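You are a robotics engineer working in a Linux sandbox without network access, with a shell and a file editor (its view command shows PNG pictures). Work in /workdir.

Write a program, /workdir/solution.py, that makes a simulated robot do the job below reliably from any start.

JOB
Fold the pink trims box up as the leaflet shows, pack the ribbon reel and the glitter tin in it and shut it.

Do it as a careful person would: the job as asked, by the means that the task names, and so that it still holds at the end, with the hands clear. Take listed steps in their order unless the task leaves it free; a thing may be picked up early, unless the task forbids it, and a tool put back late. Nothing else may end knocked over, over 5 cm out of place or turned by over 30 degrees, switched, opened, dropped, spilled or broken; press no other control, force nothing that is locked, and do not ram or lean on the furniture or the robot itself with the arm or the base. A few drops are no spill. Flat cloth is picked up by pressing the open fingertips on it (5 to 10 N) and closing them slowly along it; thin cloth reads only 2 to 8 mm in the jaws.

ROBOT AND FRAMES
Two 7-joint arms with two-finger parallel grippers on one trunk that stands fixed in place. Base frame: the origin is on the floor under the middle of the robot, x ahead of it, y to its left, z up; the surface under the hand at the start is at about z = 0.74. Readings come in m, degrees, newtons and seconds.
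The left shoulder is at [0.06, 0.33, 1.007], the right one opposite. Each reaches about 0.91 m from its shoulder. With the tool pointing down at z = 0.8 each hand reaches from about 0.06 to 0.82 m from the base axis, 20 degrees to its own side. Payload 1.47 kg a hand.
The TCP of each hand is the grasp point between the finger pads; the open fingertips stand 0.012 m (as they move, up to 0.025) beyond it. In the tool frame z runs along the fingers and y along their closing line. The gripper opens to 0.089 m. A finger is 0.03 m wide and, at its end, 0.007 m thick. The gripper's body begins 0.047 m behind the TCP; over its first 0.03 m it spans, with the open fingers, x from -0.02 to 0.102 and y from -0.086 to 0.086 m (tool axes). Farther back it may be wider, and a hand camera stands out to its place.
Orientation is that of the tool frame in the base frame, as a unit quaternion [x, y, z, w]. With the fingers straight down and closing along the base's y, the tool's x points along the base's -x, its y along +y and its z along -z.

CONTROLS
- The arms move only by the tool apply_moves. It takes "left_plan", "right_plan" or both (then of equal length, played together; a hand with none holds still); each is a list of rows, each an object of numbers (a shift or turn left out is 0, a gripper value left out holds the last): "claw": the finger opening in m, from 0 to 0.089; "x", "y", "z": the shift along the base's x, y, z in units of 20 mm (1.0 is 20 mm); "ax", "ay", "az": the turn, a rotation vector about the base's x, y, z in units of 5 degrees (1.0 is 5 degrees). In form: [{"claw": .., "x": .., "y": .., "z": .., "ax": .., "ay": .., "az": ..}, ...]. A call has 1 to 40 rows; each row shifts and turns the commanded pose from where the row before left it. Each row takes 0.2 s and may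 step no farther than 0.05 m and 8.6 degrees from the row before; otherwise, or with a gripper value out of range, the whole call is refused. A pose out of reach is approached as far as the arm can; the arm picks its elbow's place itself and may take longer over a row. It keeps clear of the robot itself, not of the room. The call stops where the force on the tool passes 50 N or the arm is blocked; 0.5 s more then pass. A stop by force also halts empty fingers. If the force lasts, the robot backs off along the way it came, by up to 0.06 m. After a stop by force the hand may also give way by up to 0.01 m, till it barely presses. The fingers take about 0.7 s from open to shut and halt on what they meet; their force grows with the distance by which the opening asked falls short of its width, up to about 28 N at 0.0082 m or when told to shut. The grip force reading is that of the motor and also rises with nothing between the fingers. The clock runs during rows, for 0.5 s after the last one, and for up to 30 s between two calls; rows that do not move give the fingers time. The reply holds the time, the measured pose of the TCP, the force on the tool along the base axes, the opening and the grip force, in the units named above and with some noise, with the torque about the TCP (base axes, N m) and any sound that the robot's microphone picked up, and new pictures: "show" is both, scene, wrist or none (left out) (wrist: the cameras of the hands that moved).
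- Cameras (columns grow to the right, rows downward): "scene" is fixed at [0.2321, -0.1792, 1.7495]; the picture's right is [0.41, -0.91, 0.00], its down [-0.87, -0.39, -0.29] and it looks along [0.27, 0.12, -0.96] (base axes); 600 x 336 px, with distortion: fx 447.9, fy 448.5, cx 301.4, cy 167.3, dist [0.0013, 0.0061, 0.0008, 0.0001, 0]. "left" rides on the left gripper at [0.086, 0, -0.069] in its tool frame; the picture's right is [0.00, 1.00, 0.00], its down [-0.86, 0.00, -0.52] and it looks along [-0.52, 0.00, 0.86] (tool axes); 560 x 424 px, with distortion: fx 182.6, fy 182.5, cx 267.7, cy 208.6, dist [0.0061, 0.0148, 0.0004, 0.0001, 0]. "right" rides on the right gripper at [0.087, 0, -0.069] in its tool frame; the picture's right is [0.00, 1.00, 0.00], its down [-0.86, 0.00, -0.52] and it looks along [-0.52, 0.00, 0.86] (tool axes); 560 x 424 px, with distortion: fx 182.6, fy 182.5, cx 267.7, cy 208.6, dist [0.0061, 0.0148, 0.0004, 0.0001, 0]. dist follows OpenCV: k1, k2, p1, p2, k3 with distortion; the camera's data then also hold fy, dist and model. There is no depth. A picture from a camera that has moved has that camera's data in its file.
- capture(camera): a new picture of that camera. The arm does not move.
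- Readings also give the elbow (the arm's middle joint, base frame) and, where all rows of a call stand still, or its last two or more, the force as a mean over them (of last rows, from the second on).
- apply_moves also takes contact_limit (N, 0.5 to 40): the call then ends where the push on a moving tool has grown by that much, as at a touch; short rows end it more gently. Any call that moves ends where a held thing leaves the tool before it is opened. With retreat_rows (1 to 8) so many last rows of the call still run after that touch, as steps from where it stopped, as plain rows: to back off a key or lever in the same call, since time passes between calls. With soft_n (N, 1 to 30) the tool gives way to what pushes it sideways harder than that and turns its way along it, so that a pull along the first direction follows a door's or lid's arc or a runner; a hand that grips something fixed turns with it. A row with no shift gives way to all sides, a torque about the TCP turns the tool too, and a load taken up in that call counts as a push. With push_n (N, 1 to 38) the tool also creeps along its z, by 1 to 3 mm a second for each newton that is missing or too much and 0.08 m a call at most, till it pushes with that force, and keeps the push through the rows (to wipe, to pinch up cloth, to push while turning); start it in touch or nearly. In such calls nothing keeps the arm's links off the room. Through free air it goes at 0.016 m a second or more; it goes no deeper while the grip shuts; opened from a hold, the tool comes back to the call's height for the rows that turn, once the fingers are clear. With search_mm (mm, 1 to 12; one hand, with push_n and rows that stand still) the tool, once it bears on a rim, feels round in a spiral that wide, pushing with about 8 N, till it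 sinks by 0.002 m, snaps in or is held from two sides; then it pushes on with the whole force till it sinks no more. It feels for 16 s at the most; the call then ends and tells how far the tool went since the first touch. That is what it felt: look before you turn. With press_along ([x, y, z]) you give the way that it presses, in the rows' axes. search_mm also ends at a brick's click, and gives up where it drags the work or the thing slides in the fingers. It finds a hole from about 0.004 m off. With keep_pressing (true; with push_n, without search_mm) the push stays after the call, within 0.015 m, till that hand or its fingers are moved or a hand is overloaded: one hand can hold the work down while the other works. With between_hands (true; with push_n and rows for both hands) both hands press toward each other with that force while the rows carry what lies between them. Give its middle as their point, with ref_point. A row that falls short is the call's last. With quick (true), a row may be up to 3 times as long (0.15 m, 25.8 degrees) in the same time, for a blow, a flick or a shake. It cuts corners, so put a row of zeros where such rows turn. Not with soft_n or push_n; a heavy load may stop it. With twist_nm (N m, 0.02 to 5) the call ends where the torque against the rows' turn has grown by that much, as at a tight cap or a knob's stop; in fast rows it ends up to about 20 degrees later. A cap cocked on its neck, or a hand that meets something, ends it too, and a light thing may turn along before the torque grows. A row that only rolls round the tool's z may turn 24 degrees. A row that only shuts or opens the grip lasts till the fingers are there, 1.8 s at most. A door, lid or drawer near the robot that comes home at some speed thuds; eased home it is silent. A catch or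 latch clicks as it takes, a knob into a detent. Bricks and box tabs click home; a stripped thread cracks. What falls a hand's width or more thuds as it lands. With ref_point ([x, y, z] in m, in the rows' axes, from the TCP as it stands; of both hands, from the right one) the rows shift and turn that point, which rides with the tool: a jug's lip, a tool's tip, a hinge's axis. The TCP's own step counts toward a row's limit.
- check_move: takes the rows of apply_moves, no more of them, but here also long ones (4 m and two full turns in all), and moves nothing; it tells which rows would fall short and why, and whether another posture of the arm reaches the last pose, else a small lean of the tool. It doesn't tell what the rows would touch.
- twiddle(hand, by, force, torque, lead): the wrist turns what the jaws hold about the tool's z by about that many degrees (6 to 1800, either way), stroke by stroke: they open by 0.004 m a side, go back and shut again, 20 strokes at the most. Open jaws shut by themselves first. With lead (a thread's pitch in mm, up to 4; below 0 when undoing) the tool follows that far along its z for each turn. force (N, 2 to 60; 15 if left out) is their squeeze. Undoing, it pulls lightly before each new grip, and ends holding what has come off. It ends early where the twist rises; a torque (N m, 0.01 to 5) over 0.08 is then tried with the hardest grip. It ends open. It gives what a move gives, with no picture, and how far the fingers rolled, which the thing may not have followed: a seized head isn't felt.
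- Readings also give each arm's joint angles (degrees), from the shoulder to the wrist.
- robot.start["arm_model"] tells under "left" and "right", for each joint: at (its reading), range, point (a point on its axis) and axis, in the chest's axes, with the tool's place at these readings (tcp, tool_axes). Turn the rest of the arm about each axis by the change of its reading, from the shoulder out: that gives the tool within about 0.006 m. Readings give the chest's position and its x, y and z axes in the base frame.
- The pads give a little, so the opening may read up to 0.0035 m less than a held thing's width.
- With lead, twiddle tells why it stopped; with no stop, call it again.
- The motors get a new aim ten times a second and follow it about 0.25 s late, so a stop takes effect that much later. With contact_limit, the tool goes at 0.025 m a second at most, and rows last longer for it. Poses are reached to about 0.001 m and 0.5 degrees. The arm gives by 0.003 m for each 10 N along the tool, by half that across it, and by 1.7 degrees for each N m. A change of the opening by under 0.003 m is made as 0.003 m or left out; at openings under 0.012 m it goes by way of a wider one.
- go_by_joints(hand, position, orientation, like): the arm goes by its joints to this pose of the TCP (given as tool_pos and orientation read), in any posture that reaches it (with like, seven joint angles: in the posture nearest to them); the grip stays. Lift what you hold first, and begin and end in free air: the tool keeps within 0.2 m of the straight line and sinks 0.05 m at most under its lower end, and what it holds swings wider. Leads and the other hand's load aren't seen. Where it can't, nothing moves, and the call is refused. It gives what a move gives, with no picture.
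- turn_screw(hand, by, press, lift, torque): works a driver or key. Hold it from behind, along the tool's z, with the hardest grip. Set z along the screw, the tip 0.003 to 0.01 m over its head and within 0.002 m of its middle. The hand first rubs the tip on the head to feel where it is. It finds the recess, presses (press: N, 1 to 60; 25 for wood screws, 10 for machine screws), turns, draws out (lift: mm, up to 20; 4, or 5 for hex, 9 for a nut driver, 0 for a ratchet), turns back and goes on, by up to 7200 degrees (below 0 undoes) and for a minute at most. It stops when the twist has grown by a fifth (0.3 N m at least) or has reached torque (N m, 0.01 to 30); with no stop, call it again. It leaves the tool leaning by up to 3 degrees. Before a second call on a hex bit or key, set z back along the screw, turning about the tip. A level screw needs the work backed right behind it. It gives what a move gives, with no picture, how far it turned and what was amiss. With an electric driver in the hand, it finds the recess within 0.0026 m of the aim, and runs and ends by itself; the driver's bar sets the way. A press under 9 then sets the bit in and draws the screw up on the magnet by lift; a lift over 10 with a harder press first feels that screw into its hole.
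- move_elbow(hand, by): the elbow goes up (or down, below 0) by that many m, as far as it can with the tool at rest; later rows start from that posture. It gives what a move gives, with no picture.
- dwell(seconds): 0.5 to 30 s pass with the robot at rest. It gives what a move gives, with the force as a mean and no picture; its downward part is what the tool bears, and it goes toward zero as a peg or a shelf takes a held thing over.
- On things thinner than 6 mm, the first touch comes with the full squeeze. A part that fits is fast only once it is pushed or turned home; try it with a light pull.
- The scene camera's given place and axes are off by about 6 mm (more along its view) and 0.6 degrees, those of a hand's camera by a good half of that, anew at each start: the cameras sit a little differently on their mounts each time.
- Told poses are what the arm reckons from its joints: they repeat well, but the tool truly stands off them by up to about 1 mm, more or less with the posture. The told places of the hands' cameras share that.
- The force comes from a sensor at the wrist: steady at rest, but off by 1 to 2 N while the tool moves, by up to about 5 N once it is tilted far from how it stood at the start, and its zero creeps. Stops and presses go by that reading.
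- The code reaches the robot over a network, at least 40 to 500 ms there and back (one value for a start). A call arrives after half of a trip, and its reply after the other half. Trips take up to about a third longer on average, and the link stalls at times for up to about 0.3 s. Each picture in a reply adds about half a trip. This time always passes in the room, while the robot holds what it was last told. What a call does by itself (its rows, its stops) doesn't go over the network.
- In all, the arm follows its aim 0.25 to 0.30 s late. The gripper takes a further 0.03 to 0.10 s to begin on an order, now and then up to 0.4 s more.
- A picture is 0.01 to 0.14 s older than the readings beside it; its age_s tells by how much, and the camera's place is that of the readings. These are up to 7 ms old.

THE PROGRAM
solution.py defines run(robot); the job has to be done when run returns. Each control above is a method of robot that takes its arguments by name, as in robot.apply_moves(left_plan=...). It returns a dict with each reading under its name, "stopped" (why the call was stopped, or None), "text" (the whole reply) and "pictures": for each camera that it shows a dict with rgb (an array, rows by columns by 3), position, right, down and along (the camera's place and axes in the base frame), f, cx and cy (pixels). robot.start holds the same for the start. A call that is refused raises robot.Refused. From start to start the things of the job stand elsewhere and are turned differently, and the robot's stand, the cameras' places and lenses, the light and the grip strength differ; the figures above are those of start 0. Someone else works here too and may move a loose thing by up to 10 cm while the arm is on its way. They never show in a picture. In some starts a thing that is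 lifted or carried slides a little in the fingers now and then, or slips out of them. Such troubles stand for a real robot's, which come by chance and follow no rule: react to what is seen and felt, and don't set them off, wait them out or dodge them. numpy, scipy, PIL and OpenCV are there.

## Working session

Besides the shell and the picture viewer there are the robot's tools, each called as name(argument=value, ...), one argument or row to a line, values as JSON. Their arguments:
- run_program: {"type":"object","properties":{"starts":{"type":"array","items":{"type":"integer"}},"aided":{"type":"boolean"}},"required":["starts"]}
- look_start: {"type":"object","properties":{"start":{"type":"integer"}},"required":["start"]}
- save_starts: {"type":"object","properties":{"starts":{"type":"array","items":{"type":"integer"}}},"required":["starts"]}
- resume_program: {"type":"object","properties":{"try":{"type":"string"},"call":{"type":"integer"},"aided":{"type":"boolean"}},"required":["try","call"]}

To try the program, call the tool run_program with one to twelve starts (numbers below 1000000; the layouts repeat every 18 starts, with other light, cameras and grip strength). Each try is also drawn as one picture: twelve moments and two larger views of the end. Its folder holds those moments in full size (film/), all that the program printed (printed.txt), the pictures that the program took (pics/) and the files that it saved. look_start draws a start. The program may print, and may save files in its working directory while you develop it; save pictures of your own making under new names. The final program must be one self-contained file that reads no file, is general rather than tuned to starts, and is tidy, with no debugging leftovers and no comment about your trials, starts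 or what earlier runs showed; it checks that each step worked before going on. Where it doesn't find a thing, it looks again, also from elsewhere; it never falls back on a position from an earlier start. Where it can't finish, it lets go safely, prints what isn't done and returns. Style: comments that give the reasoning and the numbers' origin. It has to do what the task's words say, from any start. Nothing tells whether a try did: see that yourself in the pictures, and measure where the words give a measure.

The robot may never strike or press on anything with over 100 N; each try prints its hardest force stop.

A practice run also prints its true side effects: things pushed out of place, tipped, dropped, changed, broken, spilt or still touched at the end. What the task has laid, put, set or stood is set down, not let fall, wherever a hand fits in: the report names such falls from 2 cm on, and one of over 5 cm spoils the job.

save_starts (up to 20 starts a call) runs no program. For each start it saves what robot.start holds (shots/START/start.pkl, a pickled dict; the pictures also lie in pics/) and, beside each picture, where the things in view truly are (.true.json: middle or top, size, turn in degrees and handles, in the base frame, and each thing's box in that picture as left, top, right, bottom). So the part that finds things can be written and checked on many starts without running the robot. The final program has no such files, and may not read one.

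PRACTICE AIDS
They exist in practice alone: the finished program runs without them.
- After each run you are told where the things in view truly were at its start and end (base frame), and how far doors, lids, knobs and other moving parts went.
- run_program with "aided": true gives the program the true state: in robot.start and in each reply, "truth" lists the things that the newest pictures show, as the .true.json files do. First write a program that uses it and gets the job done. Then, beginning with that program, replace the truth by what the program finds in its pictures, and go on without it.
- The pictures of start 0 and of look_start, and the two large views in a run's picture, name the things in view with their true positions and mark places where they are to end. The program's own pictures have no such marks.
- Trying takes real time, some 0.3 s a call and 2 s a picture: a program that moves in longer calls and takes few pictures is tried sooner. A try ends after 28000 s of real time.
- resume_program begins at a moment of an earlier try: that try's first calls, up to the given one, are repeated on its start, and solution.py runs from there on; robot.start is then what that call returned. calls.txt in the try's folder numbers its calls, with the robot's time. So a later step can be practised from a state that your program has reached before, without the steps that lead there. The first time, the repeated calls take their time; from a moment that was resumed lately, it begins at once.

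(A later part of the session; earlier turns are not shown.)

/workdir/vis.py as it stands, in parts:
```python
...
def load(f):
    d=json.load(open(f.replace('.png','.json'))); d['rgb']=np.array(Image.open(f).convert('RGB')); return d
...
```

```bash
cd /workdir && cat src/c_rig.py src/d_plan.py
```

```text
from b_arm import *

# ---------------------------------------------------------------------------------------
# Moving the hands.

ROW_KEYS = ("x", "y", "z", "ax", "ay", "az")
SHIFT_UNIT, TURN_UNIT = 20.0, 5.0
DOWN = [0.0, 0.0, -1.0]


class Rig:
    """The robot in room coordinates, with a record of the poses last asked of it."""

    def __init__(self, robot):
        self.robot = robot
        self.reading = robot.start
        self.arms = {hand: Arm(START(robot), hand) for hand in HANDS}
        self.aim = {hand: self.pose(hand) for hand in HANDS}

    def pose(self, hand):
        p = np.array(self.reading[hand + "_tool_pos"]) * 1000 - TABLE * Z
        R = Rotation.from_quat(self.reading[hand + "_orientation"]).as_matrix()
        return Way(p, R, float(np.clip(self.reading[hand + "_width"] * 1000, 0, OPEN)))

    def force(self, hand):
        return np.array(self.reading[hand + "_wrist_force"])

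    def joints(self, hand):
        return np.array(self.reading[hand + "_joint angles"])

    def balls(self, hand):
        return self.arms[hand].balls(self.joints(hand), self.pose(hand).width)[0]

    def rows(self, hand, ways, step, swing):
        """Rows through the poses. The robot keeps two decimals of each number, so the rows
        are rounded here and what is lost is carried on to the next one."""
        p, R, width = self.aim[hand][:3]
        rows = []
        for way in ways:
            p0, R0 = p, R
            spin = Rotation.from_matrix(way.R @ R0.T).as_rotvec(degrees=True)
            count = int(max(way.rows, np.ceil(np.linalg.norm(way.p - p0) / step),
                            np.ceil(np.linalg.norm(spin) / swing)))
            for part in np.arange(1, count + 1) / count:
                goal = Rotation.from_rotvec(spin * part, degrees=True) * Rotation.from_matrix(R0 @ R.T)
                shift = np.round((p0 + (way.p - p0) * part - p) / SHIFT_UNIT, 2)
                twist = np.round(goal.as_rotvec(degrees=True) / TURN_UNIT, 2)
                p = p + shift * SHIFT_UNIT
                R = Rotation.from_rotvec(twist * TURN_UNIT, degrees=True).as_matrix() @ R
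                rows.append(dict(zip(ROW_KEYS, map(float, [*shift, *twist]))))
                if abs(way.width - width) > 0.6:
                    rows[-1]["claw"] = round(float(np.clip(way.width, 0, OPEN)) / 1000, 4)
            width = way.width
        return rows, Way(p, R, width)

    def move(self, hand, ways, step=35, swing=8, **options):
        """Take a hand through poses; tells whether it got to the last without being stopped."""
        rows, end = self.rows(hand, ways, step, swing)
        for first in range(0, len(rows), 40):
            self.reading = self.robot.apply_moves(**{hand + "_plan": rows[first:first + 40]}, **options)
            LOG(self, hand, end, options)
            if self.reading["stopped"]:
                self.aim[hand] = self.pose(hand)
                return False
        # A hand that presses finds its own depth.
        self.aim[hand] = self.pose(hand)._replace(width=end.width) if "push_n" in options else end
        return True

    def jump(self, hand, way, joints):
        """Go to a pose by the joints, in the given posture."""
        self.reading = self.robot.go_by_joints(
            hand=hand, position=[float(v) for v in (way.p + TABLE * Z) / 1000],
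            orientation=[float(v) for v in Rotation.from_matrix(way.R).as_quat()],
            like=[float(v) for v in joints])
        self.aim[hand] = way._replace(width=self.aim[hand].width)
        LOG(self, hand, way, {'like': joints})

    def shift(self, hand, by, width=None, rows=1, **options):
        aim = self.aim[hand]
        return self.move(hand, [Way(aim.p + by, aim.R, aim.width if width is None else width, rows)], **options)

#DEV
import pickle
def START(robot):
    return robot.start if 'arm_model' in robot.start else pickle.load(open('/workdir/shots/0/start.pkl','rb'))
class Dev:
    n=0; box=Place(0,0,0); loud=False; truth={}; new={}; tag=''
np.set_printoptions(precision=1,suppress=True,linewidth=200)
def NOTE(r):
    Dev.new={q['name'].replace('pink trims box','').strip():q for q in (r.get('truth') or [])}
    Dev.truth.update(Dev.new)
def ANGLES():
    ab=lambda n:''.join(w[0] for w in n.split()).upper() if ' ' in n else n
    b=Dev.new.get('')
    return ' '.join('%s=%.0f'%(ab(n),q['now']) for n,q in sorted(Dev.new.items()) if abs(q.get('now',0))>0.9)+(' tilt%d'%b['tilt'] if b and b['tilt'] else '')
def LOG(rig,hand,end,options):
    Dev.n+=1; r=rig.reading
    ex=[l for l in r['text'].split('\n') if not l.startswith(('time','left_','right_','chest','left joints allow','right joints allow'))]
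    if 'show' in options: NOTE(r)
    if not(ex or Dev.loud or 'show' in options or Dev.tag): return
    w=rig.pose(hand); B=Dev.box
    o='#%d %s %s tip%s e%s F%s w%.0f'%(Dev.n,Dev.tag,hand[0],B.from_room(w.p+w.R[:,2]*tip_reach(w.width)),(w.p-end.p)@B.R,rig.force(hand)@B.R,w.width)
    if 'like' in options: o+=' like %s got %s'%(np.round(options['like']),rig.joints(hand).round())
    if 'show' in options: o+=' '+ANGLES()
    if ex: o+=' :: '+' '.join(ex).replace('the force on the tool changed by as much as was asked; the commanded pose now lies on the row\'s line, as far along as the tool got','TOUCH')[:200]
    print(o); Dev.tag=''
from c_rig import *

# ---------------------------------------------------------------------------------------
# Choosing hands and postures, and getting there.

SWIVELS = (0, -35, 35, -65, 65)
# Where each hand waits: on its own side, above everything but the leaflet.
PARKS = {"left": (300, 350, 230), "right": (240, -560, 230)}
GOOD = 35.0  # so many degrees or mm to spare are as good as any more

Plan = namedtuple("Plan", "worker variant swivel stand stand_swivel score")


def holding_poses(points, leans=(0, 20, 32, 44)):
    """Poses of a shut hand whose fingertips rest on the given points, leaning every way."""
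    poses = []
    for point, tilt, camera in product(points, leans, range(0, 360, 30)):
        for toward in range(0, 360, 30) if tilt else [0]:
            R = lean(heading(toward), tilt) @ upright(heading(camera))
            # The two shut fingertips make a face of 30 by 10 mm, which touches with its lowest corner.
            low = R @ [-15 * np.sign(R[2, 0].round(3)), -5 * np.sign(R[2, 1].round(3)), 0]
            poses.append(tips_at(np.array(point) - low, R, 0))
    return poses


class Planner:
    def __init__(self, rig, room):
        self.rig, self.room = rig, room
        self.out = list(HANDS)
        self.parks = {}
        for hand in HANDS:
            way = tips_at(PARKS[hand], upright(U), OPEN)
            self.parks[hand] = way, rig.arms[hand].solve(way.p, way.R, 0)[0][0]

    def clearance(self, balls, card=None):
        """For each set of balls, the room that it leaves to the leaflet, the table and the card.
        The fingers are meant to touch the last two and are left out there."""
        radii = ARM_RADII[:balls.shape[1]]
        room = np.minimum(self.room.leaflet_gaps(balls, radii), (balls[:, 2:, 2] - radii[2:]).min(1))
        return room if card is None or not len(card) else np.minimum(room, gaps(balls, radii, card))

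    def postures(self, hand, ways):
        """For each elbow swivel: the worst ease along the poses, and the balls of the arm."""
        arm, (p, R, width) = self.rig.arms[hand], stack(ways)
        for swivel in SWIVELS:
            joints, ease = arm.solve(p, R, swivel)
            # Neighbouring poses must not lie on the two sides of a joint's dead zone.
            if np.abs(np.diff(joints, axis=0)).max(initial=0) < 120:
                entry = np.linspace(self.parks[hand][1], joints[0], 8)[2:-1]
                yield swivel, ease.min(), arm.balls(np.vstack([entry, joints]), np.pad(width, (5, 0), "edge"))

    def choose(self, box, variants, stands=None, card=None, costs=None, hands=HANDS):
        """Pick the working hand and one of the variants (lists of poses in the box frame), and
        for the other hand one of the holding poses, so that both have the most to spare.
        `card` holds points of raised panels for the holding hand to avoid; `costs(variant)`
        gives a handicap for each holding pose."""
        best = Plan(None, None, 0, None, 0, -np.inf)
        for worker in hands:
            options = []
            for index, ways in enumerate(variants):
                for swivel, ease, balls in self.postures(worker, [box.carry(way) for way in ways]):
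                    spare = min(GOOD, ease, 2 * self.clearance(balls).min() + 15)
                    options.append((spare - 0.08 * abs(swivel), spare, index, swivel, balls))
            options.sort(key=lambda option: -option[0])
            if stands is None:
                for score, _, index, swivel, _ in options[:1]:
                    if score > best.score:
                        best = Plan(worker, index, swivel, None, 0, score)
                continue
            holds = None
            for score, spare, index, swivel, balls in options[:8]:
                if score <= max(best.score, -20):
                    break
                holds = holds or self.holds(other(worker), box, stands, card)
                which, swivels, hold_spare, hold_balls, handicap = holds
                if not len(which):
                    break
                apart = gaps(hold_balls, ARM_RADII, balls, np.tile(ARM_RADII, len(balls)))
                scores = (np.minimum(np.minimum(hold_spare, spare), 1.5 * apart) - 0.08 * abs(swivel)
                          - handicap - (costs(index)[which] if costs else 0))
                top = scores.argmax()
                if scores[top] > best.score:
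                    best = Plan(worker, index, swivel, stands[which[top]], swivels[top], scores[top])
        return best

    def holds(self, hand, box, stands, card):
        """The holding poses that a hand can take, with their postures."""
        p, R, width = stack(stands)
        p, R = box.to_room(p), box.R @ R
        room = 2 * self.clearance(hand_balls(p, R, width), None if card is None else box.to_room(card)) + 15
        free = np.flatnonzero(room > 15)
        which, swivels = np.tile(free, 3), np.repeat(SWIVELS[:3], len(free))
        joints, ease = self.rig.arms[hand].solve(p[which], R[which], swivels)
        fit = ease > 5
        which, swivels = which[fit], swivels[fit]
        balls = self.rig.arms[hand].balls(joints[fit], width[which])
        spare = np.minimum.reduce([ease[fit], room[which], 2 * self.clearance(balls) + 15])
        tilt = np.degrees(np.arccos(np.clip(-R[which, 2, 2], -1, 1)))
        return which, swivels, spare, balls, 0.08 * np.abs(swivels) + 0.12 * tilt

    # -- travelling

    def rise(self, hand, height):
        """Lift a hand straight up until its fingertips are at least so high."""
        pose = self.rig.pose(hand)
        lowest = (hand_balls(*pose[:3])[0, :, 2] - HAND_RADII).min() - 14
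        if lowest < height - 10:
            self.rig.shift(hand, (height - lowest) * Z)

    def withdraw(self, height, keep=()):
        """Send the hands back to their waiting places, the last to come going first."""
        for hand in [hand for hand in self.out[::-1] if hand not in keep]:
            self.rise(hand, height)
            self.rig.jump(hand, self.parks[hand][0], self.parks[hand][1])
            self.out.remove(hand)

    def enter(self, hand, way, swivel):
        """Bring a hand from its waiting place to a pose high above the card."""
        if abs(way.width - self.rig.aim[hand].width) > 0.6:
            self.rig.shift(hand, 0, way.width)
        self.rig.jump(hand, way, self.rig.arms[hand].solve(way.p, way.R, swivel)[0][0])
        self.out.append(hand)
```

```bash
cd /workdir && cat src/e_ops.py; cat solution.py
```

```text
from d_plan import *

class Room:
    """truth stand-in"""
    def __init__(s,q):
        s.leaf=Place(q['centre'][0]*1000,q['centre'][1]*1000,q['yaw']+90)
    def leaflet_gaps(s,balls,radii):
        p=s.leaf.from_room(balls)+[96,0,0]
        up=unit([193,0,265]); t=np.clip(p@up,0,328); y=np.clip(p[...,1],-210,210)
        return (np.linalg.norm(p-t[...,None]*up-y[...,None]*V,axis=-1)-radii).min(1)

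PIV={'':(0,0),'left side':(-91.5,0),'right side':(91.5,0),'back wall':(0,71.5),'front wall':(0,-71.5),'inside':(0,2),'lid':(0,124.8),'lid flap':(0,257.8),'wall top':(0,-124.3),'inner wall':(0,-131.5)}
def truth_place():
    A=[];B=[]
    for n,p in PIV.items():
        if n in Dev.new:
            q=Dev.new[n]; c=q.get('pivot') or q.get('centre') or q.get('top')
            if abs(p[1])>100 and c[2]>0.743: continue
            A.append(p); B.append(np.array(c[:2])*1000)
    if len(A)<3: return None
    A=np.array(A)@[1,1j]; B=np.array(B)@[1,1j]
    th=np.angle(((B-B.mean())*(A-A.mean()).conj()).sum()); o=B.mean()-np.exp(1j*th)*A.mean()
    return Place(o.real,o.imag,np.degrees(th))

def scoop_ways(edge,out,along,camera,over,P={}):
    """edge: point of the edge on the table"""
    g=dict(a0=10,a1=22,roll=14,yaw=5,z=0.2); g.update(P)
    sense=np.cross(out,along)@Z
    def at(depth,z,tilt,roll,yaw,corner,rows):
        R=turn(Z,yaw*sense)@lean(out,tilt)@lean(along,roll)@upright(camera)
        return pad_at(edge-depth*out+15*corner*along+z*Z,R,OPEN,out,rows,corner*along)
    a0,a1,r,y,z=g['a0'],g['a1'],g['roll'],g['yaw'],g['z']
    near=[at(-8,10,a0,-3,-y,-1,1),at(-5,z,a0,-3,-y,-1,3)]
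    load=at(over,z,a0,-3,-y,-1,3)
    under=[at(over,z+30*sin(r),a0+3,r,-y,-1,3),at(over+1,z+1.3,a1,r,3,1,2),at(over+2.5,z+4,a1+3,r/2,2,1,2)]
    return near,load,under

def arc_ways(hinge,out,camera,length,angles,tilt=25,give=3,inset=9):
    ways=[]
    for a in angles:
        slope=max(a,90-tilt); s=min(inset,3+a*inset/45)
        p=hinge+out*(length*cos(a)+1.5*sin(a)-s*cos(slope)-give)+Z*(1.5+length*sin(a)-1.5*cos(a)-s*sin(slope))
        ways.append(pad_at(p,lean(out,tilt)@upright(camera),OPEN,out))
    return ways

class Job:
    def __init__(s,robot,n0=0,start=0,angles=None,out=None):
        s.robot=robot; Dev.n=n0
        if 'left_tool_pos' not in robot.start: robot.start.update(robot.dwell(seconds=0.5)); Dev.n+=1
        s.rig=Rig(robot); NOTE(robot.start); s.angles=dict(angles or {}); s.note_angles()
        if n0:
            import json
            for q in json.load(open('/workdir/shots/%d/pics/000_scene.true.json'%start))['things']:
                if 'leaflet' in q['name']: Dev.truth[q['name']]=q
        s.box=truth_place() or Place(0,0,0)
        if 'trims box leaflet' not in Dev.truth or not truth_place(): s.look()
        s.room=Room(Dev.truth['trims box leaflet']); s.plan=Planner(s.rig,s.room); Dev.box=s.box
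        if out is not None: s.plan.out=list(out)
    def cap(s,c):
        r=s.robot.capture(camera=c); Dev.n+=1; NOTE(r)
    def note_angles(s):
        s.angles.update({n:q['now'] for n,q in Dev.new.items() if 'now' in q})
    def look(s,cams=('scene',)):
        for c in cams+('left','right'):
            s.cap(c); s.note_angles(); b=truth_place()
            if b: break
        print('#%d look %.1f %.1f %.1f d%s %.1f'%(Dev.n,*b,s.box.from_room([b.x,b.y,0])[:2],wrap(b.yaw-s.box.yaw)),ANGLES())
        s.box=Dev.box=b
    def clear(s,keep=()): s.plan.withdraw(card_points(s.angles)[:,2].max()+45,keep)
    def card(s): return s.box.to_room(card_points(s.angles))
    def go(s,hand,ways,tag='',**k):
        Dev.tag=tag
        return s.rig.move(hand,[s.box.carry(w) for w in ways],**k)
    def hover(s,way):
        top=card_points(s.angles)[:,2].max()
        low=(hand_balls(*way[:3])[0,:,2]-HAND_RADII).min()-14
        return raised(way,max(top+45,70)-low)
    def setup(s,variants,points=None,sweeps=(),push=None,hands=HANDS,press=22):
        """push: (variant->point, direction)"""
        variants=[[s.hover(v[0])]+v for v in variants]
        if points is None:
            p=s.plan.choose(s.box,variants,hands=hands)
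        else:
            stands=holding_poses(points)
            card=np.vstack([card_points({**s.angles,**a}) for a in ({},*sweeps)]); card=card[card[:,2]>12]
            tips=np.array([w.p+w.R[:,2]*tip_reach(0) for w in stands])
            costs=None
            if push: costs=lambda i:0.1*np.abs(np.cross(tips-push[0][i],push[1])[:,2])
            p=s.plan.choose(s.box,variants,stands,card,costs,hands)
        print('plan',p.worker,'var',p.variant,'sw',p.swivel,p.stand_swivel,'score %.0f'%p.score,'' if p.stand is None else 'stand %s z%s x%s'%(p.stand.p+p.stand.R[:,2]*25,(p.stand.R[:,2]*100).round(),(p.stand.R[:,0]*100).round()))
        if p.worker is None: raise GiveUp('no plan')
        w,h=p.worker,other(p.worker)
        s.clear()
        if p.stand is not None:
            s.plan.enter(h,s.box.carry(s.hover(p.stand)),p.stand_swivel)
            s.hold(h,p.stand,press,None if not push else push[1])
        s.plan.enter(w,s.box.carry(variants[p.variant][0]),p.swivel)
        s.look()
        return w,p.variant
    def hold(s,h,stand,press,push=None):
        s.go(h,[raised(stand,12),raised(stand,2.5)._replace(rows=2)])
        f0=s.rig.force(h); k=dict(push_n=press,keep_pressing=True,press_along=DOWN)
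        s.rig.shift(h,0,rows=4,**k)
        d=(s.rig.force(h)-f0)*[1,1,0]
        if push is not None: d=d-2*s.box.R@push
        Dev.tag='hold'; s.rig.shift(h,d/2,rows=3,**k)
    def scoop(s,h,edge,out,along,camera,after,load=5.5,P={},step=False):
        near,_,_=scoop_ways(edge,out,along,camera,0,P)
        s.go(h,near); f0=s.rig.force(h); over=1.5+load/1.6
        for i in range(3):
            _,ld,under=scoop_ways(edge,out,along,camera,over,P)
            s.go(h,[ld],'load'); f=(s.rig.force(h)-f0)@s.box.R@out
            if f>load-1.2: break
            over+=(load-f)/1.6
        if step:
            for w in under+after: s.go(h,[w],show='wrist')
        else: s.go(h,under+after,'scoop',show='wrist')
    def side(s,sg,hands=HANDS,step=False):
        out=sg*U; name=named(sg)+' side'; V_=[]; D=[]
        for t,c in product((V,-V),(V,-V)):
            hinge=SIDE_HINGE*out+25*t; edge=SIDE_EDGE*out+25*t
            near,ld,under=scoop_ways(edge,out,t,c,5)
            V_.append(near[1:]+under[:2]+arc_ways(hinge,out,c,53.5,[50,90,130])); D.append((hinge,edge,t,c))
        h,i=s.setup(V_,[(u*sg,v,3) for u in (-30,0) for v in (-45,-20,20,45)],[{name:a} for a in (90,130)],([d[1] for d in D],-out),hands)
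        hinge,edge,t,c=D[i]
        s.scoop(h,edge,out,t,c,arc_ways(hinge,out,c,53.5,[16,24,32,40,50]),step=step)
        s.note_angles()
        s.go(h,arc_ways(hinge,out,c,53.5,np.linspace(60,130,7)),'fold',show='wrist')
        back=arc_ways(hinge,out,c,53.5,[110,90,70,50])
        s.go(h,back+[raised(back[-1],60)]); s.look()
        return s.angles.get(name,0)>50
    def drag(s,sg,goal):
        out=sg*U; a=s.angles[named(sg)+' side']; V_=[]
        for c in (V,-V):
            R=lean(out,12)@upright(c)
            V_.append([tips_at([(SIDE_HINGE+8)*sg,0,24],R,45),tips_at([(SIDE_HINGE+4)*sg,0,20],R,0,4)])
        ends=[[Way(s.box.from_room(goal.to_room(w.p)),s.box.R.T@goal.R@w.R,w.width) for w in v] for v in V_]
        p=s.plan.choose(s.box,[[s.hover(v[0])]+v+e for v,e in zip(V_,ends)])
        h=p.worker; v=V_[p.variant]; print('drag',h,p.score)
        s.clear(); s.plan.enter(h,s.box.carry(s.hover(v[0])),p.swivel); s.look()
        s.go(h,[v[0],v[1]],'pinch'); s.box=Dev.box=goal
        s.go(h,[raised(v[1],0.5)],'drag',step=15,swing=2)
        s.go(h,[v[0]._replace(rows=3),s.hover(v[0])]); s.look()
    def ear(s,sg,e,hands=HANDS,step=False):
        out=sg*U; name='%s %s ear'%(named(sg),'back' if e>0 else 'front'); V_=[]
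        path=[(150,112),(110,112),(82,110),(64,98),(60,84)]+([(50,60),(52,38),(64,24),(74,22)] if e>0 else [])
        for c in (V,-V):
            V_.append([tips_at([u*sg,v*e,30],upright(c),0,2) for u,v in path])
        sw=[{named(sg)+' side':a,name:b} for a in (68,95) for b in ((0,45,90,130,165) if e>0 else (0,45,90))]
        h,i=s.setup(V_,[(u*sg,v*e,3) for u in (-45,-15) for v in (-40,-10,20)],sw,([np.array([0,100*e,0])]*2,-out*0.5),hands,press=15)
        v=V_[i]
        if step:
            for w in v: s.go(h,[w],show='wrist')
        else:
            s.go(h,v,'ear',show='wrist')
        back=v[-2:3:-1] if e>0 else [v[3],v[2]]
        s.go(h,back+[raised(back[-1],80)]); s.look()
    def wall(s,step=False):
        out=-V; V_=[]; D=[]
        for t,c in product((U,-U),(U,-U)):
            hinge=WALL_HINGE*out; edge=FRONT_EDGE*out
            near,ld,under=scoop_ways(edge,out,t,c,5)
            V_.append(near[1:]+under[:2]+arc_ways(hinge,out,c,111,[50,90])); D.append((hinge,edge,t,c))
        h,i=s.setup(V_,[(u,v,3) for u in (-20,0,20) for v in (30,50)],[{'front wall':90},{'front wall':90,'inner wall':90}],([d[1] for d in D],-out))
        hinge,edge,t,c=D[i]
        s.scoop(h,edge,out,t,c,arc_ways(hinge,out,c,111,[8,12,16,22,30],give=2),load=4)
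        s.go(h,arc_ways(hinge,out,c,109,[45,60,75,90],give=1),show='wrist')
        back=arc_ways(hinge,out,c,109,[75,60,45,30],give=-3)
        s.go(h,back+[raised(back[-1],70)]); s.look()

    def pinch_setup(s,variants,vs=(0,20),toward=V,leans=(20,32,44),sweeps=(),sides=(1,-1),hands=HANDS,z=22,width=66):
        variants=[[s.hover(v[0])]+v for v in variants]; best=None
        for sg in sides:
            stands=[tips_at([SIDE_HINGE*sg,v,z],lean(toward,t)@upright(c),0) for v in vs for t in leans for c in (V,-V)]
            ang={**s.angles,named(sg)+' side':90}
            card=np.vstack([card_points({**ang,**a}) for a in ({},*sweeps)]); card=card[(card[:,2]>(12 if z<30 else 70))&((np.abs(card[:,0]-SIDE_HINGE*sg)>5)|(np.abs(card[:,1])>66))]
            p=s.plan.choose(s.box,variants,stands,card,None,hands)
            if best is None or p.score>best.score: best=p
        p=best
        print('plan',p.worker,'var',p.variant,'sw',p.swivel,p.stand_swivel,'score %.0f'%p.score,'stand %s z%s x%s'%(p.stand.p+p.stand.R[:,2]*25,(p.stand.R[:,2]*100).round(),(p.stand.R[:,0]*100).round()))
        w,h=p.worker,other(p.worker)
        s.clear()
        tip=p.stand.p+p.stand.R[:,2]*tip_reach(0); op=tips_at(tip,p.stand.R,width)
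        s.plan.enter(h,s.box.carry(s.hover(op)),p.stand_swivel); s.look()
        s.go(h,[op]); s.go(h,[tips_at(tip,op.R,w_) for w_ in np.linspace(width,8,6)[1:-1]]+[p.stand._replace(rows=3)],'pinch')
        s.plan.enter(w,s.box.carry(variants[p.variant][0]),p.swivel)
        s.look()
        return w,p.variant
    def roll(s,step=False):
        V_=[]; D=[]
        for c in (V,-V):
            V_.append(roll_ways(c,40)[::2]); D.append(c)
        h,i=s.pinch_setup(V_,sweeps=[{'front wall':90},{'front wall':90,'inner wall':90}]); c=D[i]
        W=roll_ways(c,s.angles['front wall'])
        s.go(h,W[:2])
        for w in W[2:]:
            if not s.go(h,[w],show='wrist',contact_limit=15): return
        s.go(h,[w._replace(p=w.p+15*V,rows=3)],show='wrist'); s.go(h,[w._replace(p=w.p+15*V+80*Z)],show='both')

    def tray(s,goal):
        V_=[[tips_at([0,-68,22],upright(c),40),tips_at([0,-68,22],upright(c),9,3)._replace(width=0)] for c in (U,-U)]
        ends=[[Way(s.box.from_room(goal.to_room(w.p)),s.box.R.T@goal.R@w.R,w.width) for w in v] for v in V_]
        p=s.plan.choose(s.box,[[s.hover(v[0])]+v+e for v,e in zip(V_,ends)])
        h=p.worker; v=V_[p.variant]; print('tray',h,p.score)
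        s.clear(); s.plan.enter(h,s.box.carry(s.hover(v[0])),p.swivel); s.look()
        s.go(h,[v[0],v[1],v[1]],'pinch'); s.box=Dev.box=goal
        s.go(h,[raised(v[1],0.5)],'drag',step=15,swing=2)
        s.go(h,[v[0]._replace(rows=3),s.hover(v[0])]); s.look()
    def lidpanel(s,name,peak=170,load=6.5,step=False):
        out=PANELS[name].out; V_=[]; D=[]; t0=np.cross(Z,out)
        if name=='lid flap': L=44.2; hinges=[FLAP_HINGE*V]; pts=[(u,v,3) for u in (-25,0,25) for v in (150,175)]
        else: L=45; hinges=[WING_HINGE*out+208*V]; pts=[(u*out[0],v,3) for u in (-55,-25) for v in (160,190,220)]
        for hinge,t,c in product(hinges,(t0,-t0),(t0,-t0)):
            edge=hinge+L*out
            near,ld,under=scoop_ways(edge,out,t,c,5)
            V_.append(near[1:]+under[:2]+arc_ways(hinge,out,c,L,[50,90,130])+crease_ways(hinge,out,c,L,peak)[-1:]); D.append((hinge,edge,t,c))
        h,i=s.setup(V_,pts,[{name:a} for a in (90,130,170)],([d[1] for d in D],-out),press=25)
        hinge,edge,t,c=D[i]
        s.scoop(h,edge,out,t,c,arc_ways(hinge,out,c,L,[18,26,34,42,50]),load=load,step=step)
        s.go(h,arc_ways(hinge,out,c,L,np.linspace(60,125,7)),'fold',show='wrist')
        s.note_angles()
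        if peak>130:
            s.go(h,[shut_at(hinge,out,c,L,125,20,w_) for w_ in np.linspace(80,0,9)])
            W=crease_ways(hinge,out,c,L,peak); s.go(h,W); s.go(h,[raised(W[-1],-3)._replace(rows=20)],show='wrist')
            s.go(h,[shut_at(hinge,out,c,L,a,10,0,2) for a in (150,130,110,100,90)]+[raised(shut_at(hinge,out,c,L,80,10,0),60)])
        else:
            back=arc_ways(hinge,out,c,L,[110,90,70,50]); s.go(h,back+[raised(back[-1],60)])
        s.look()
        return s.angles.get(name,0)>50

    def pack(s,name,u):
        q=Dev.truth[name]; c=np.array([*q['centre'][:2],0])*1000; d=q['size'][0]*1000; V_=[]
        for cam in range(0,360,45):
            R=upright(heading(cam)); a=tips_at(s.box.from_room(c)+9*Z,R,d); b=tips_at([u,2,6.5],R,d)
            V_.append([s.hover(a),a,s.hover(b),b])
        V_=V_[::2]
        p=s.plan.choose(s.box,V_); h=p.worker; v=V_[p.variant]; print('pack',h,p.score,p.variant)
        s.clear(); s.plan.enter(h,s.box.carry(v[0]._replace(width=76)),p.swivel)
        s.go(h,[v[1]._replace(width=76),v[1]._replace(width=d-9,rows=1)],'grip')
        s.go(h,[w._replace(width=d-9) for w in (v[0],v[2],raised(v[3],6))],'carry')
        s.go(h,[raised(v[3],-3)._replace(width=d-9)],'set',contact_limit=3)
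        s.rig.shift(h,0,d+12); s.go(h,[v[2]._replace(width=d+12)],'up',show='wrist')
    def wall_setup(s,variants,sweeps):
        variants=[[s.hover(v[0])]+v for v in variants]
        stands=[tips_at([u*sg,-68,24],lean(sg*U,t)@upright(c),0) for sg in (1,-1) for u in (30,55) for t in (20,32,44) for c in (U,-U)]
        card=np.vstack([card_points({**s.angles,**a}) for a in ({},*sweeps)]); card=card[card[:,2]>62]
        p=s.plan.choose(s.box,variants,stands,card)
        print('plan',p.worker,'var',p.variant,'sw',p.swivel,p.stand_swivel,'score %.0f'%p.score,'stand %s z%s x%s'%(p.stand.p+p.stand.R[:,2]*25,(p.stand.R[:,2]*100).round(),(p.stand.R[:,0]*100).round()))
        w,h=p.worker,other(p.worker)
        s.clear()
        tip=p.stand.p+p.stand.R[:,2]*tip_reach(0); op=tips_at(tip,p.stand.R,36)
        s.plan.enter(h,s.box.carry(s.hover(op)),p.stand_swivel); s.look()
        s.go(h,[op,tips_at(tip,op.R,9)._replace(width=0)],'pinch')
        s.plan.enter(w,s.box.carry(variants[p.variant][0]),p.swivel)
        s.look()
        return w,p.variant
    def lid1(s):
        V_=[];D=[]
        for t,c in product((U,-U),(U,-U)):
            near,ld,under=scoop_ways(259.3*V,V,t,c,5)
            V_.append(near[1:]+under[:2]+arc_ways(71.5*V,V,c,186,[30,60,90])+lid_ways(c,[30,50])); D.append((t,c))
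        h,i=s.pinch_setup(V_,vs=(-18,),toward=-V,leans=(44,),sweeps=[{'back wall':90,'lid':a} for a in (0,25,40)],z=32,width=36); t,c=D[i]
        s.scoop(h,259.3*V,V,t,c,arc_ways(71.5*V,V,c,187,[5,8,11,15,20],give=2),load=4)
        for a in ([30,40,50],[60,70],[80,90]): s.go(h,arc_ways(71.5*V,V,c,185,a,give=1,inset=14),show='wrist')
        for a in (15,30,40,50): s.go(h,lid_ways(c,[a]),show='wrist')
        o=other(h); s.rig.shift(o,0,24); s.rig.shift(o,-70*s.rig.pose(o).R[:,2]); s.rig.shift(o,s.box.R@[0,-120,40]); s.plan.withdraw(100,keep=(h,))
        s.look()
        return h,c
    def lid2(j,h,c):
        j.go(h,[press_way(c,58,10,OPEN,102)],show='wrist')
        j.go(h,[press_way(c,64,15,w,102,1) for w in (80,70,60,50)],show='wrist')
        for a in (64,70,75): j.go(h,[tuck_way(c,a,108)],show='wrist')
        j.go(h,[press_way(c,76,12,w,102,1) for w in (45,55,65,75,89)],show='wrist')
        for a in (80,84,87,90,92): j.go(h,[press_way(c,a,25,OPEN,112)],show='wrist')

def lid_ways(c,angles,r=119,w=OPEN):
    return [pad_at([0,71.5-r*sin(a)+1.5*cos(a),54.8+r*cos(a)+1.5*sin(a)],lean(V,max(-10,10-a*0.5))@upright(c),w,V) for a in angles]

def on_lid(a,r,d=-1.5):
    return np.array([0,71.5-r*sin(a)-d*cos(a),54.8+r*cos(a)-d*sin(a)])
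def tuck_way(c,a,flap=114,r=102,rows=2):
    P=on_lid(a,r); Q=on_lid(a,134.5+26*cos(flap),26*sin(flap)); d=P-Q
    return pad_at(P,lean(-V,np.degrees(np.arctan2(d[2],d[1])))@upright(c),np.linalg.norm(d),V,rows)
def press_way(c,a,tilt,w,r=108,rows=2):
    return pad_at(on_lid(a,r),lean(-V,tilt)@upright(c),w,V,rows)
def shut_at(hinge,out,c,L,a,tilt,w,rows=1):
    r=L-9
    return pad_at(hinge+out*(r*cos(a)+1.5*sin(a))+Z*(1.5+r*sin(a)-1.5*cos(a)),lean(out,tilt)@upright(c),w,out,rows)
def crease_ways(hinge,out,c,L,peak):
    return [shut_at(hinge,out,c,L,a,t,0,2) for a,t in zip(np.linspace(135,peak+4,4),(15,10,5,5))]

def roll_ways(c,a0,u=0):
    out=-V; W=[]
    def tip(v,z,tilt,edge,rows=2):
        R=lean(out,tilt)@upright(c)
        return tips_at([u,v,z],R,0,rows,(15*edge*np.sign(R[1,0]),0))
    def flap(b,r): return -71.5+7.2*sin(min(90,0.8*b))+r*sin(b)-1.5*cos(b), 54.3+7.2*cos(min(90,0.8*b))+r*cos(b)+1.5*sin(b)
    W.append(tip(-71.5-111*cos(a0)-8,111*sin(a0)-16,20,1))
    for a in (60,75,90): W.append(tip(-71.5-98*cos(a)-1.5,98*sin(a)-3,20*(a<90)+10*(a==90),1))
    for b in (25,50): W.append(tip(*flap(b,40),5,1))
    W.append(tip(-15,76,0,1))
    for b,t in ((90,0),(105,0),(120,0),(135,-3),(150,-6),(165,-8),(175,-8),(180,-8)): W.append(tip(*flap(b,40),t,-1))
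    for d in (2,4,6): W.append(W[-1]._replace(p=W[-1].p-2*V))
    return W
import sys,os,json,pickle,time; sys.path.insert(0,'/workdir/src')
from e_ops import *
def view_way(target,az,tilt,H=300):
    R=lean(heading(az),tilt)@upright(heading(az))
    return Way(np.array([target[0],target[1],H])+heading(az)*H*np.tan(np.radians(15+tilt))-R@CAMERA_MOUNT,R,OPEN)
def run(robot):
    t0=time.time()
    rig=Rig(robot); data=[]
    class R0:
        def leaflet_gaps(s,b,r): return np.full(len(b),99.)
    P=Planner(rig,R0())
    P.withdraw(150)
    def cap(c):
        r=robot.capture(camera=c); NOTE(r); p=dict(r['pictures'][c]); p['png']=cv2.imencode('.png',p.pop('rgb'))[1]
        data.append(dict(cam=c,pic=p,truth=r.get('truth'),joints={h:rig.joints(h) for h in HANDS}))
    cap('scene'); box=truth_place(); t=box.to_room([0,60,0])
    far=box.to_room(card_points({}))[:,0].max()
    P.room=Room(dict(centre=[(far+96)/1000,t[1]/1000],yaw=-90))
    for h in HANDS:
        C=[]
        for az,tilt in product(range(0,360,30),(0,15,30)):
            w=view_way(t,az,tilt); j,e=rig.arms[h].solve(w.p,w.R,0)
            b=rig.arms[h].balls(j,OPEN)
            C.append((min(25,e[0],P.clearance(b)[0],gaps(b,ARM_RADII,rig.balls(other(h)),ARM_RADII)[0]-30)-0.3*tilt,az,tilt,w))
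        used=[]
        for k in range(3):
            sc,az,tilt,w=max((c for c in C if all(abs(wrap(c[1]-u))>=60 for u in used)),key=lambda c:c[0]+0.05*min([abs(wrap(c[1]-u)) for u in used]+[120]))
            used.append(az); print(h,az,tilt,round(sc))
            if sc<-5: continue
            try: P.enter(h,w,0); cap(h); P.withdraw(100)
            except robot.Refused as e: print('refused',e)
    pickle.dump(dict(views=data,start={k:v for k,v in robot.start.items() if k!='pictures'}),open('data.pkl','wb'))
    print('real',time.time()-t0,os.getcwd())
```

```bash
cd /workdir && cat vis.py tmp/t3.py; ls runs | tail -12; ls runs/053_start1 runs/053_start1/pics; python -c "
import pickle
d=pickle.load(open('runs/053_start1/data.pkl','rb'))
for v in d['views']:
    print(v['cam'],{k:(x if k!='png' else 0) for k,x in v['pic'].items()})
for q in d['views'][0]['truth']: print(q)
print(d['start'].keys())
"
```

```text
import numpy as np, json, cv2
from PIL import Image
def load(f):
    d=json.load(open(f.replace('.png','.json'))); d['rgb']=np.array(Image.open(f).convert('RGB')); return d
def project(c,P):
    P=np.asarray(P,float)-np.array(c['position'])
    z=P@np.array(c['along']); x=P@np.array(c['right'])/z; y=P@np.array(c['down'])/z
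    k1,k2,p1,p2,k3=c['dist']; r2=x*x+y*y; g=1+k1*r2+k2*r2**2+k3*r2**3
    xd=x*g+2*p1*x*y+p2*(r2+2*x*x); yd=y*g+p1*(r2+2*y*y)+2*p2*x*y
    uv=np.stack([c['f']*xd+c['cx'],c['fy']*yd+c['cy']],-1)
    uv[z<=0.005]=-1e4
    return uv
def ortho(c,centre,yaw,xr,yr,res,z=0.743):
    xs=np.arange(xr[0],xr[1],res); ys=np.arange(yr[1],yr[0],-res)
    X,Y=np.meshgrid(xs,ys); a=np.radians(yaw)
    P=np.stack([centre[0]+np.cos(a)*X-np.sin(a)*Y,centre[1]+np.sin(a)*X+np.cos(a)*Y,np.full_like(X,z)],-1)
    uv=project(c,P).astype(np.float32)
    return cv2.remap(c['rgb'],uv[...,0],uv[...,1],cv2.INTER_CUBIC)
def grid(im,xr,yr,res,step=0.02):
    im=im.copy()
    for x in np.arange(np.ceil(xr[0]/step)*step,xr[1],step):
        u=int(round((x-xr[0])/res)); im[::4,min(u,im.shape[1]-1)]=(0,0,255); cv2.putText(im,'%d'%round(x*1000),(u,12),0,0.4,(255,255,0))
    for y in np.arange(np.ceil(yr[0]/step)*step,yr[1],step):
        v=int(round((yr[1]-y)/res)); im[min(v,im.shape[0]-1),::4]=(0,0,255); cv2.putText(im,'%d'%round(y*1000),(0,v),0,0.4,(255,255,0))
    return im
import sys; sys.path.insert(0,'/workdir/src')
from e_ops import *
import pickle,json
class RB: pass
def mk(n):
    rb=RB(); rb.start=pickle.load(open('/workdir/shots/%d/start.pkl'%n,'rb'))
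    rig=Rig(rb)
    q=[q for q in json.load(open('/workdir/shots/%d/pics/000_scene.true.json'%n))['things'] if 'leaflet' in q['name']][0]
    return rig,Planner(rig,Room(q))
if __name__=='__main__':
    rig,P=mk(0)
    box=Place(455,-206,180)
    ang={'left side':65,'right side':65,**{f'{a} {b} ear':88 for a in('left','right') for b in('front','back')}}
    card=card_points({**ang,'front wall':90}); card=card[card[:,2]>12]
    stands=holding_poses([(0,v,3) for v in (30,50)])
    p,R,w=stack(stands); pr,Rr=box.to_room(p),box.R@R
    hb=hand_balls(pr,Rr,w)
    g=np.sqrt(((hb[:,:,None]-box.to_room(card))**2).sum(-1)).min(-1)-HAND_RADII
    j,e=rig.arms['right'].solve(pr,Rr,0)
    for i in range(len(p)):
        if R[i,1,2]<-0.5 and abs(R[i,0,2])<0.1 and (abs(R[i,0,0])>0.99 or abs(R[i,0,0])<0.01): print((p[i]+25*R[i,:,2]).round(),(R[i,:,2]*100).round(),(R[i,:,0]*100).round(),g[i].round(),(hb[i,2:,2]-HAND_RADII[2:]).min().round(),j[i].round(),e[i].round())
047_start0
048_start0
049_start0
050_start0
051_start0
052_start0
053_start1
053_start2
053_start3
053_start4
053_start5
053_start6
runs/053_start1:
calls.txt
data.pkl
film
film.png
pics
printed.txt
solution.py

runs/053_start1/pics:
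000_left.json
000_left.png
000_right.json
000_right.png
000_scene.json
000_scene.png
004_scene.json
004_scene.png
006_left.json
006_left.png
010_left.json
010_left.png
014_right.json
014_right.png
018_right.json
018_right.png
022_right.json
022_right.png
scene {'position': array([ 0.3706, -0.0493,  1.7468]), 'right': array([-0.0691, -0.9976,  0.    ]), 'down': array([-0.9802,  0.0679, -0.1861]), 'along': array([ 0.1856, -0.0129, -0.9825]), 'f': 404.0, 'cx': 301.4, 'cy': 167.3, 'fy': 404.5, 'dist': array([0.0013, 0.0061, 0.0008, 0.0001, 0.    ]), 'model': 'radial', 'age_s': 0.044, 'png': 0}
left {'position': array([ 0.5576, -0.0331,  1.041 ]), 'right': array([1.    , 0.0031, 0.0019]), 'down': array([ 0.0008, -0.6922,  0.7217]), 'along': array([ 0.0036, -0.7217, -0.6922]), 'f': 182.6, 'cx': 267.7, 'cy': 208.6, 'fy': 182.5, 'dist': array([0.0061, 0.0148, 0.0004, 0.0001, 0.    ]), 'model': 'radial', 'age_s': 0.02, 'png': 0}
left {'position': array([ 0.3843, -0.2068,  1.041 ]), 'right': array([-0.0018,  1.    , -0.0023]), 'down': array([0.6933, 0.0029, 0.7207]), 'along': array([ 7.207e-01, -3.000e-04, -6.933e-01]), 'f': 182.6, 'cx': 267.7, 'cy': 208.6, 'fy': 182.5, 'dist': array([0.0061, 0.0148, 0.0004, 0.0001, 0.    ]), 'model': 'radial', 'age_s': 0.025, 'png': 0}
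right {'position': array([ 0.639 , -0.2066,  1.0399]), 'right': array([ 1.e-03, -1.e+00, -1.e-04]), 'down': array([-0.856 , -0.0009,  0.517 ]), 'along': array([-5.17e-01, -4.00e-04, -8.56e-01]), 'f': 182.6, 'cx': 267.7, 'cy': 208.6, 'fy': 182.5, 'dist': array([0.0061, 0.0148, 0.0004, 0.0001, 0.    ]), 'model': 'radial', 'age_s': 0.036, 'png': 0}
right {'position': array([ 0.5176, -0.1384,  1.0406]), 'right': array([0.8671, 0.4983, 0.0032]), 'down': array([ 0.4252, -0.7433,  0.5165]), 'along': array([ 0.2597, -0.4465, -0.8563]), 'f': 182.6, 'cx': 267.7, 'cy': 208.6, 'fy': 182.5, 'dist': array([0.0061, 0.0148, 0.0004, 0.0001, 0.    ]), 'model': 'radial', 'age_s': 0.038, 'png': 0}
right {'position': array([ 0.5179, -0.2764,  1.0402]), 'right': array([-0.8648,  0.5022, -0.0016]), 'down': array([0.4297, 0.7416, 0.5153]), 'along': array([ 0.2599,  0.4449, -0.857 ]), 'f': 182.6, 'cx': 267.7, 'cy': 208.6, 'fy': 182.5, 'dist': array([0.0061, 0.0148, 0.0004, 0.0001, 0.    ]), 'model': 'radial', 'age_s': 0.027, 'png': 0}
{'name': 'pink trims box', 'centre': [0.593, -0.159, 0.741], 'size': [0.183, 0.143, 0.003], 'yaw': 144.0, 'tilt': 0, 'foot_top_z': [0.74, 0.743]}
{'name': 'ribbon reel', 'centre': [0.617, 0.14, 0.755], 'size': [0.052, 0.052, 0.018], 'yaw': 53.0, 'tilt': 0, 'foot_top_z': [0.746, 0.764]}
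{'name': 'pink trims box inside', 'top': [0.592, -0.16, 0.743], 'size': [0.156, 0.106], 'yaw': 144.0}
{'name': 'glitter tin', 'centre': [0.545, 0.194, 0.754], 'size': [0.048, 0.048, 0.017], 'yaw': 53.0, 'tilt': 0, 'foot_top_z': [0.746, 0.763]}
{'name': 'pink trims box lid flap', 'centre': [0.429, -0.385, 0.741], 'handles': [[0.421, -0.397, 0.741]], 'moves': 'turns', 'axis': [-0.81, 0.59, 0.0], 'pivot': [0.442, -0.367, 0.741], 'now': 0.0, 'shut_open': [90.0, 0.0]}
{'name': 'ribbon board', 'centre': [0.581, 0.167, 0.743], 'size': [0.09, 0.18, 0.006], 'yaw': 53.0, 'tilt': 0, 'foot_top_z': [0.74, 0.746]}
{'name': 'pink trims box right lid wing', 'centre': [0.393, -0.253, 0.741], 'handles': [[0.371, -0.254, 0.741]], 'moves': 'turns', 'axis': [0.59, 0.81, 0.0], 'pivot': [0.411, -0.263, 0.741], 'now': 0.0, 'shut_open': [90.0, 0.0]}
{'name': 'pink trims box lid', 'centre': [0.481, -0.314, 0.741], 'moves': 'turns', 'axis': [-0.81, 0.59, 0.0], 'pivot': [0.52, -0.26, 0.741], 'now': -0.0, 'shut_open': [90.0, 0.0]}
{'name': 'pink trims box left lid wing', 'centre': [0.566, -0.379, 0.741], 'handles': [[0.572, -0.399, 0.741]], 'moves': 'turns', 'axis': [-0.59, -0.81, 0.0], 'pivot': [0.552, -0.365, 0.741], 'now': 0.0, 'shut_open': [90.0, 0.0]}
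dict_keys(['stopped', 'text', 'time', 'left_tool_pos', 'left_orientation', 'left_wrist_force', 'left_wrist_torque', 'left_width', 'left_finger_force', 'left_joint angles', 'left_elbow', 'right_tool_pos', 'right_orientation', 'right_wrist_force', 'right_wrist_torque', 'right_width', 'right_finger_force', 'right_joint angles', 'right_elbow', 'chest position', 'chest axes', 'truth', 'arm_model'])
```

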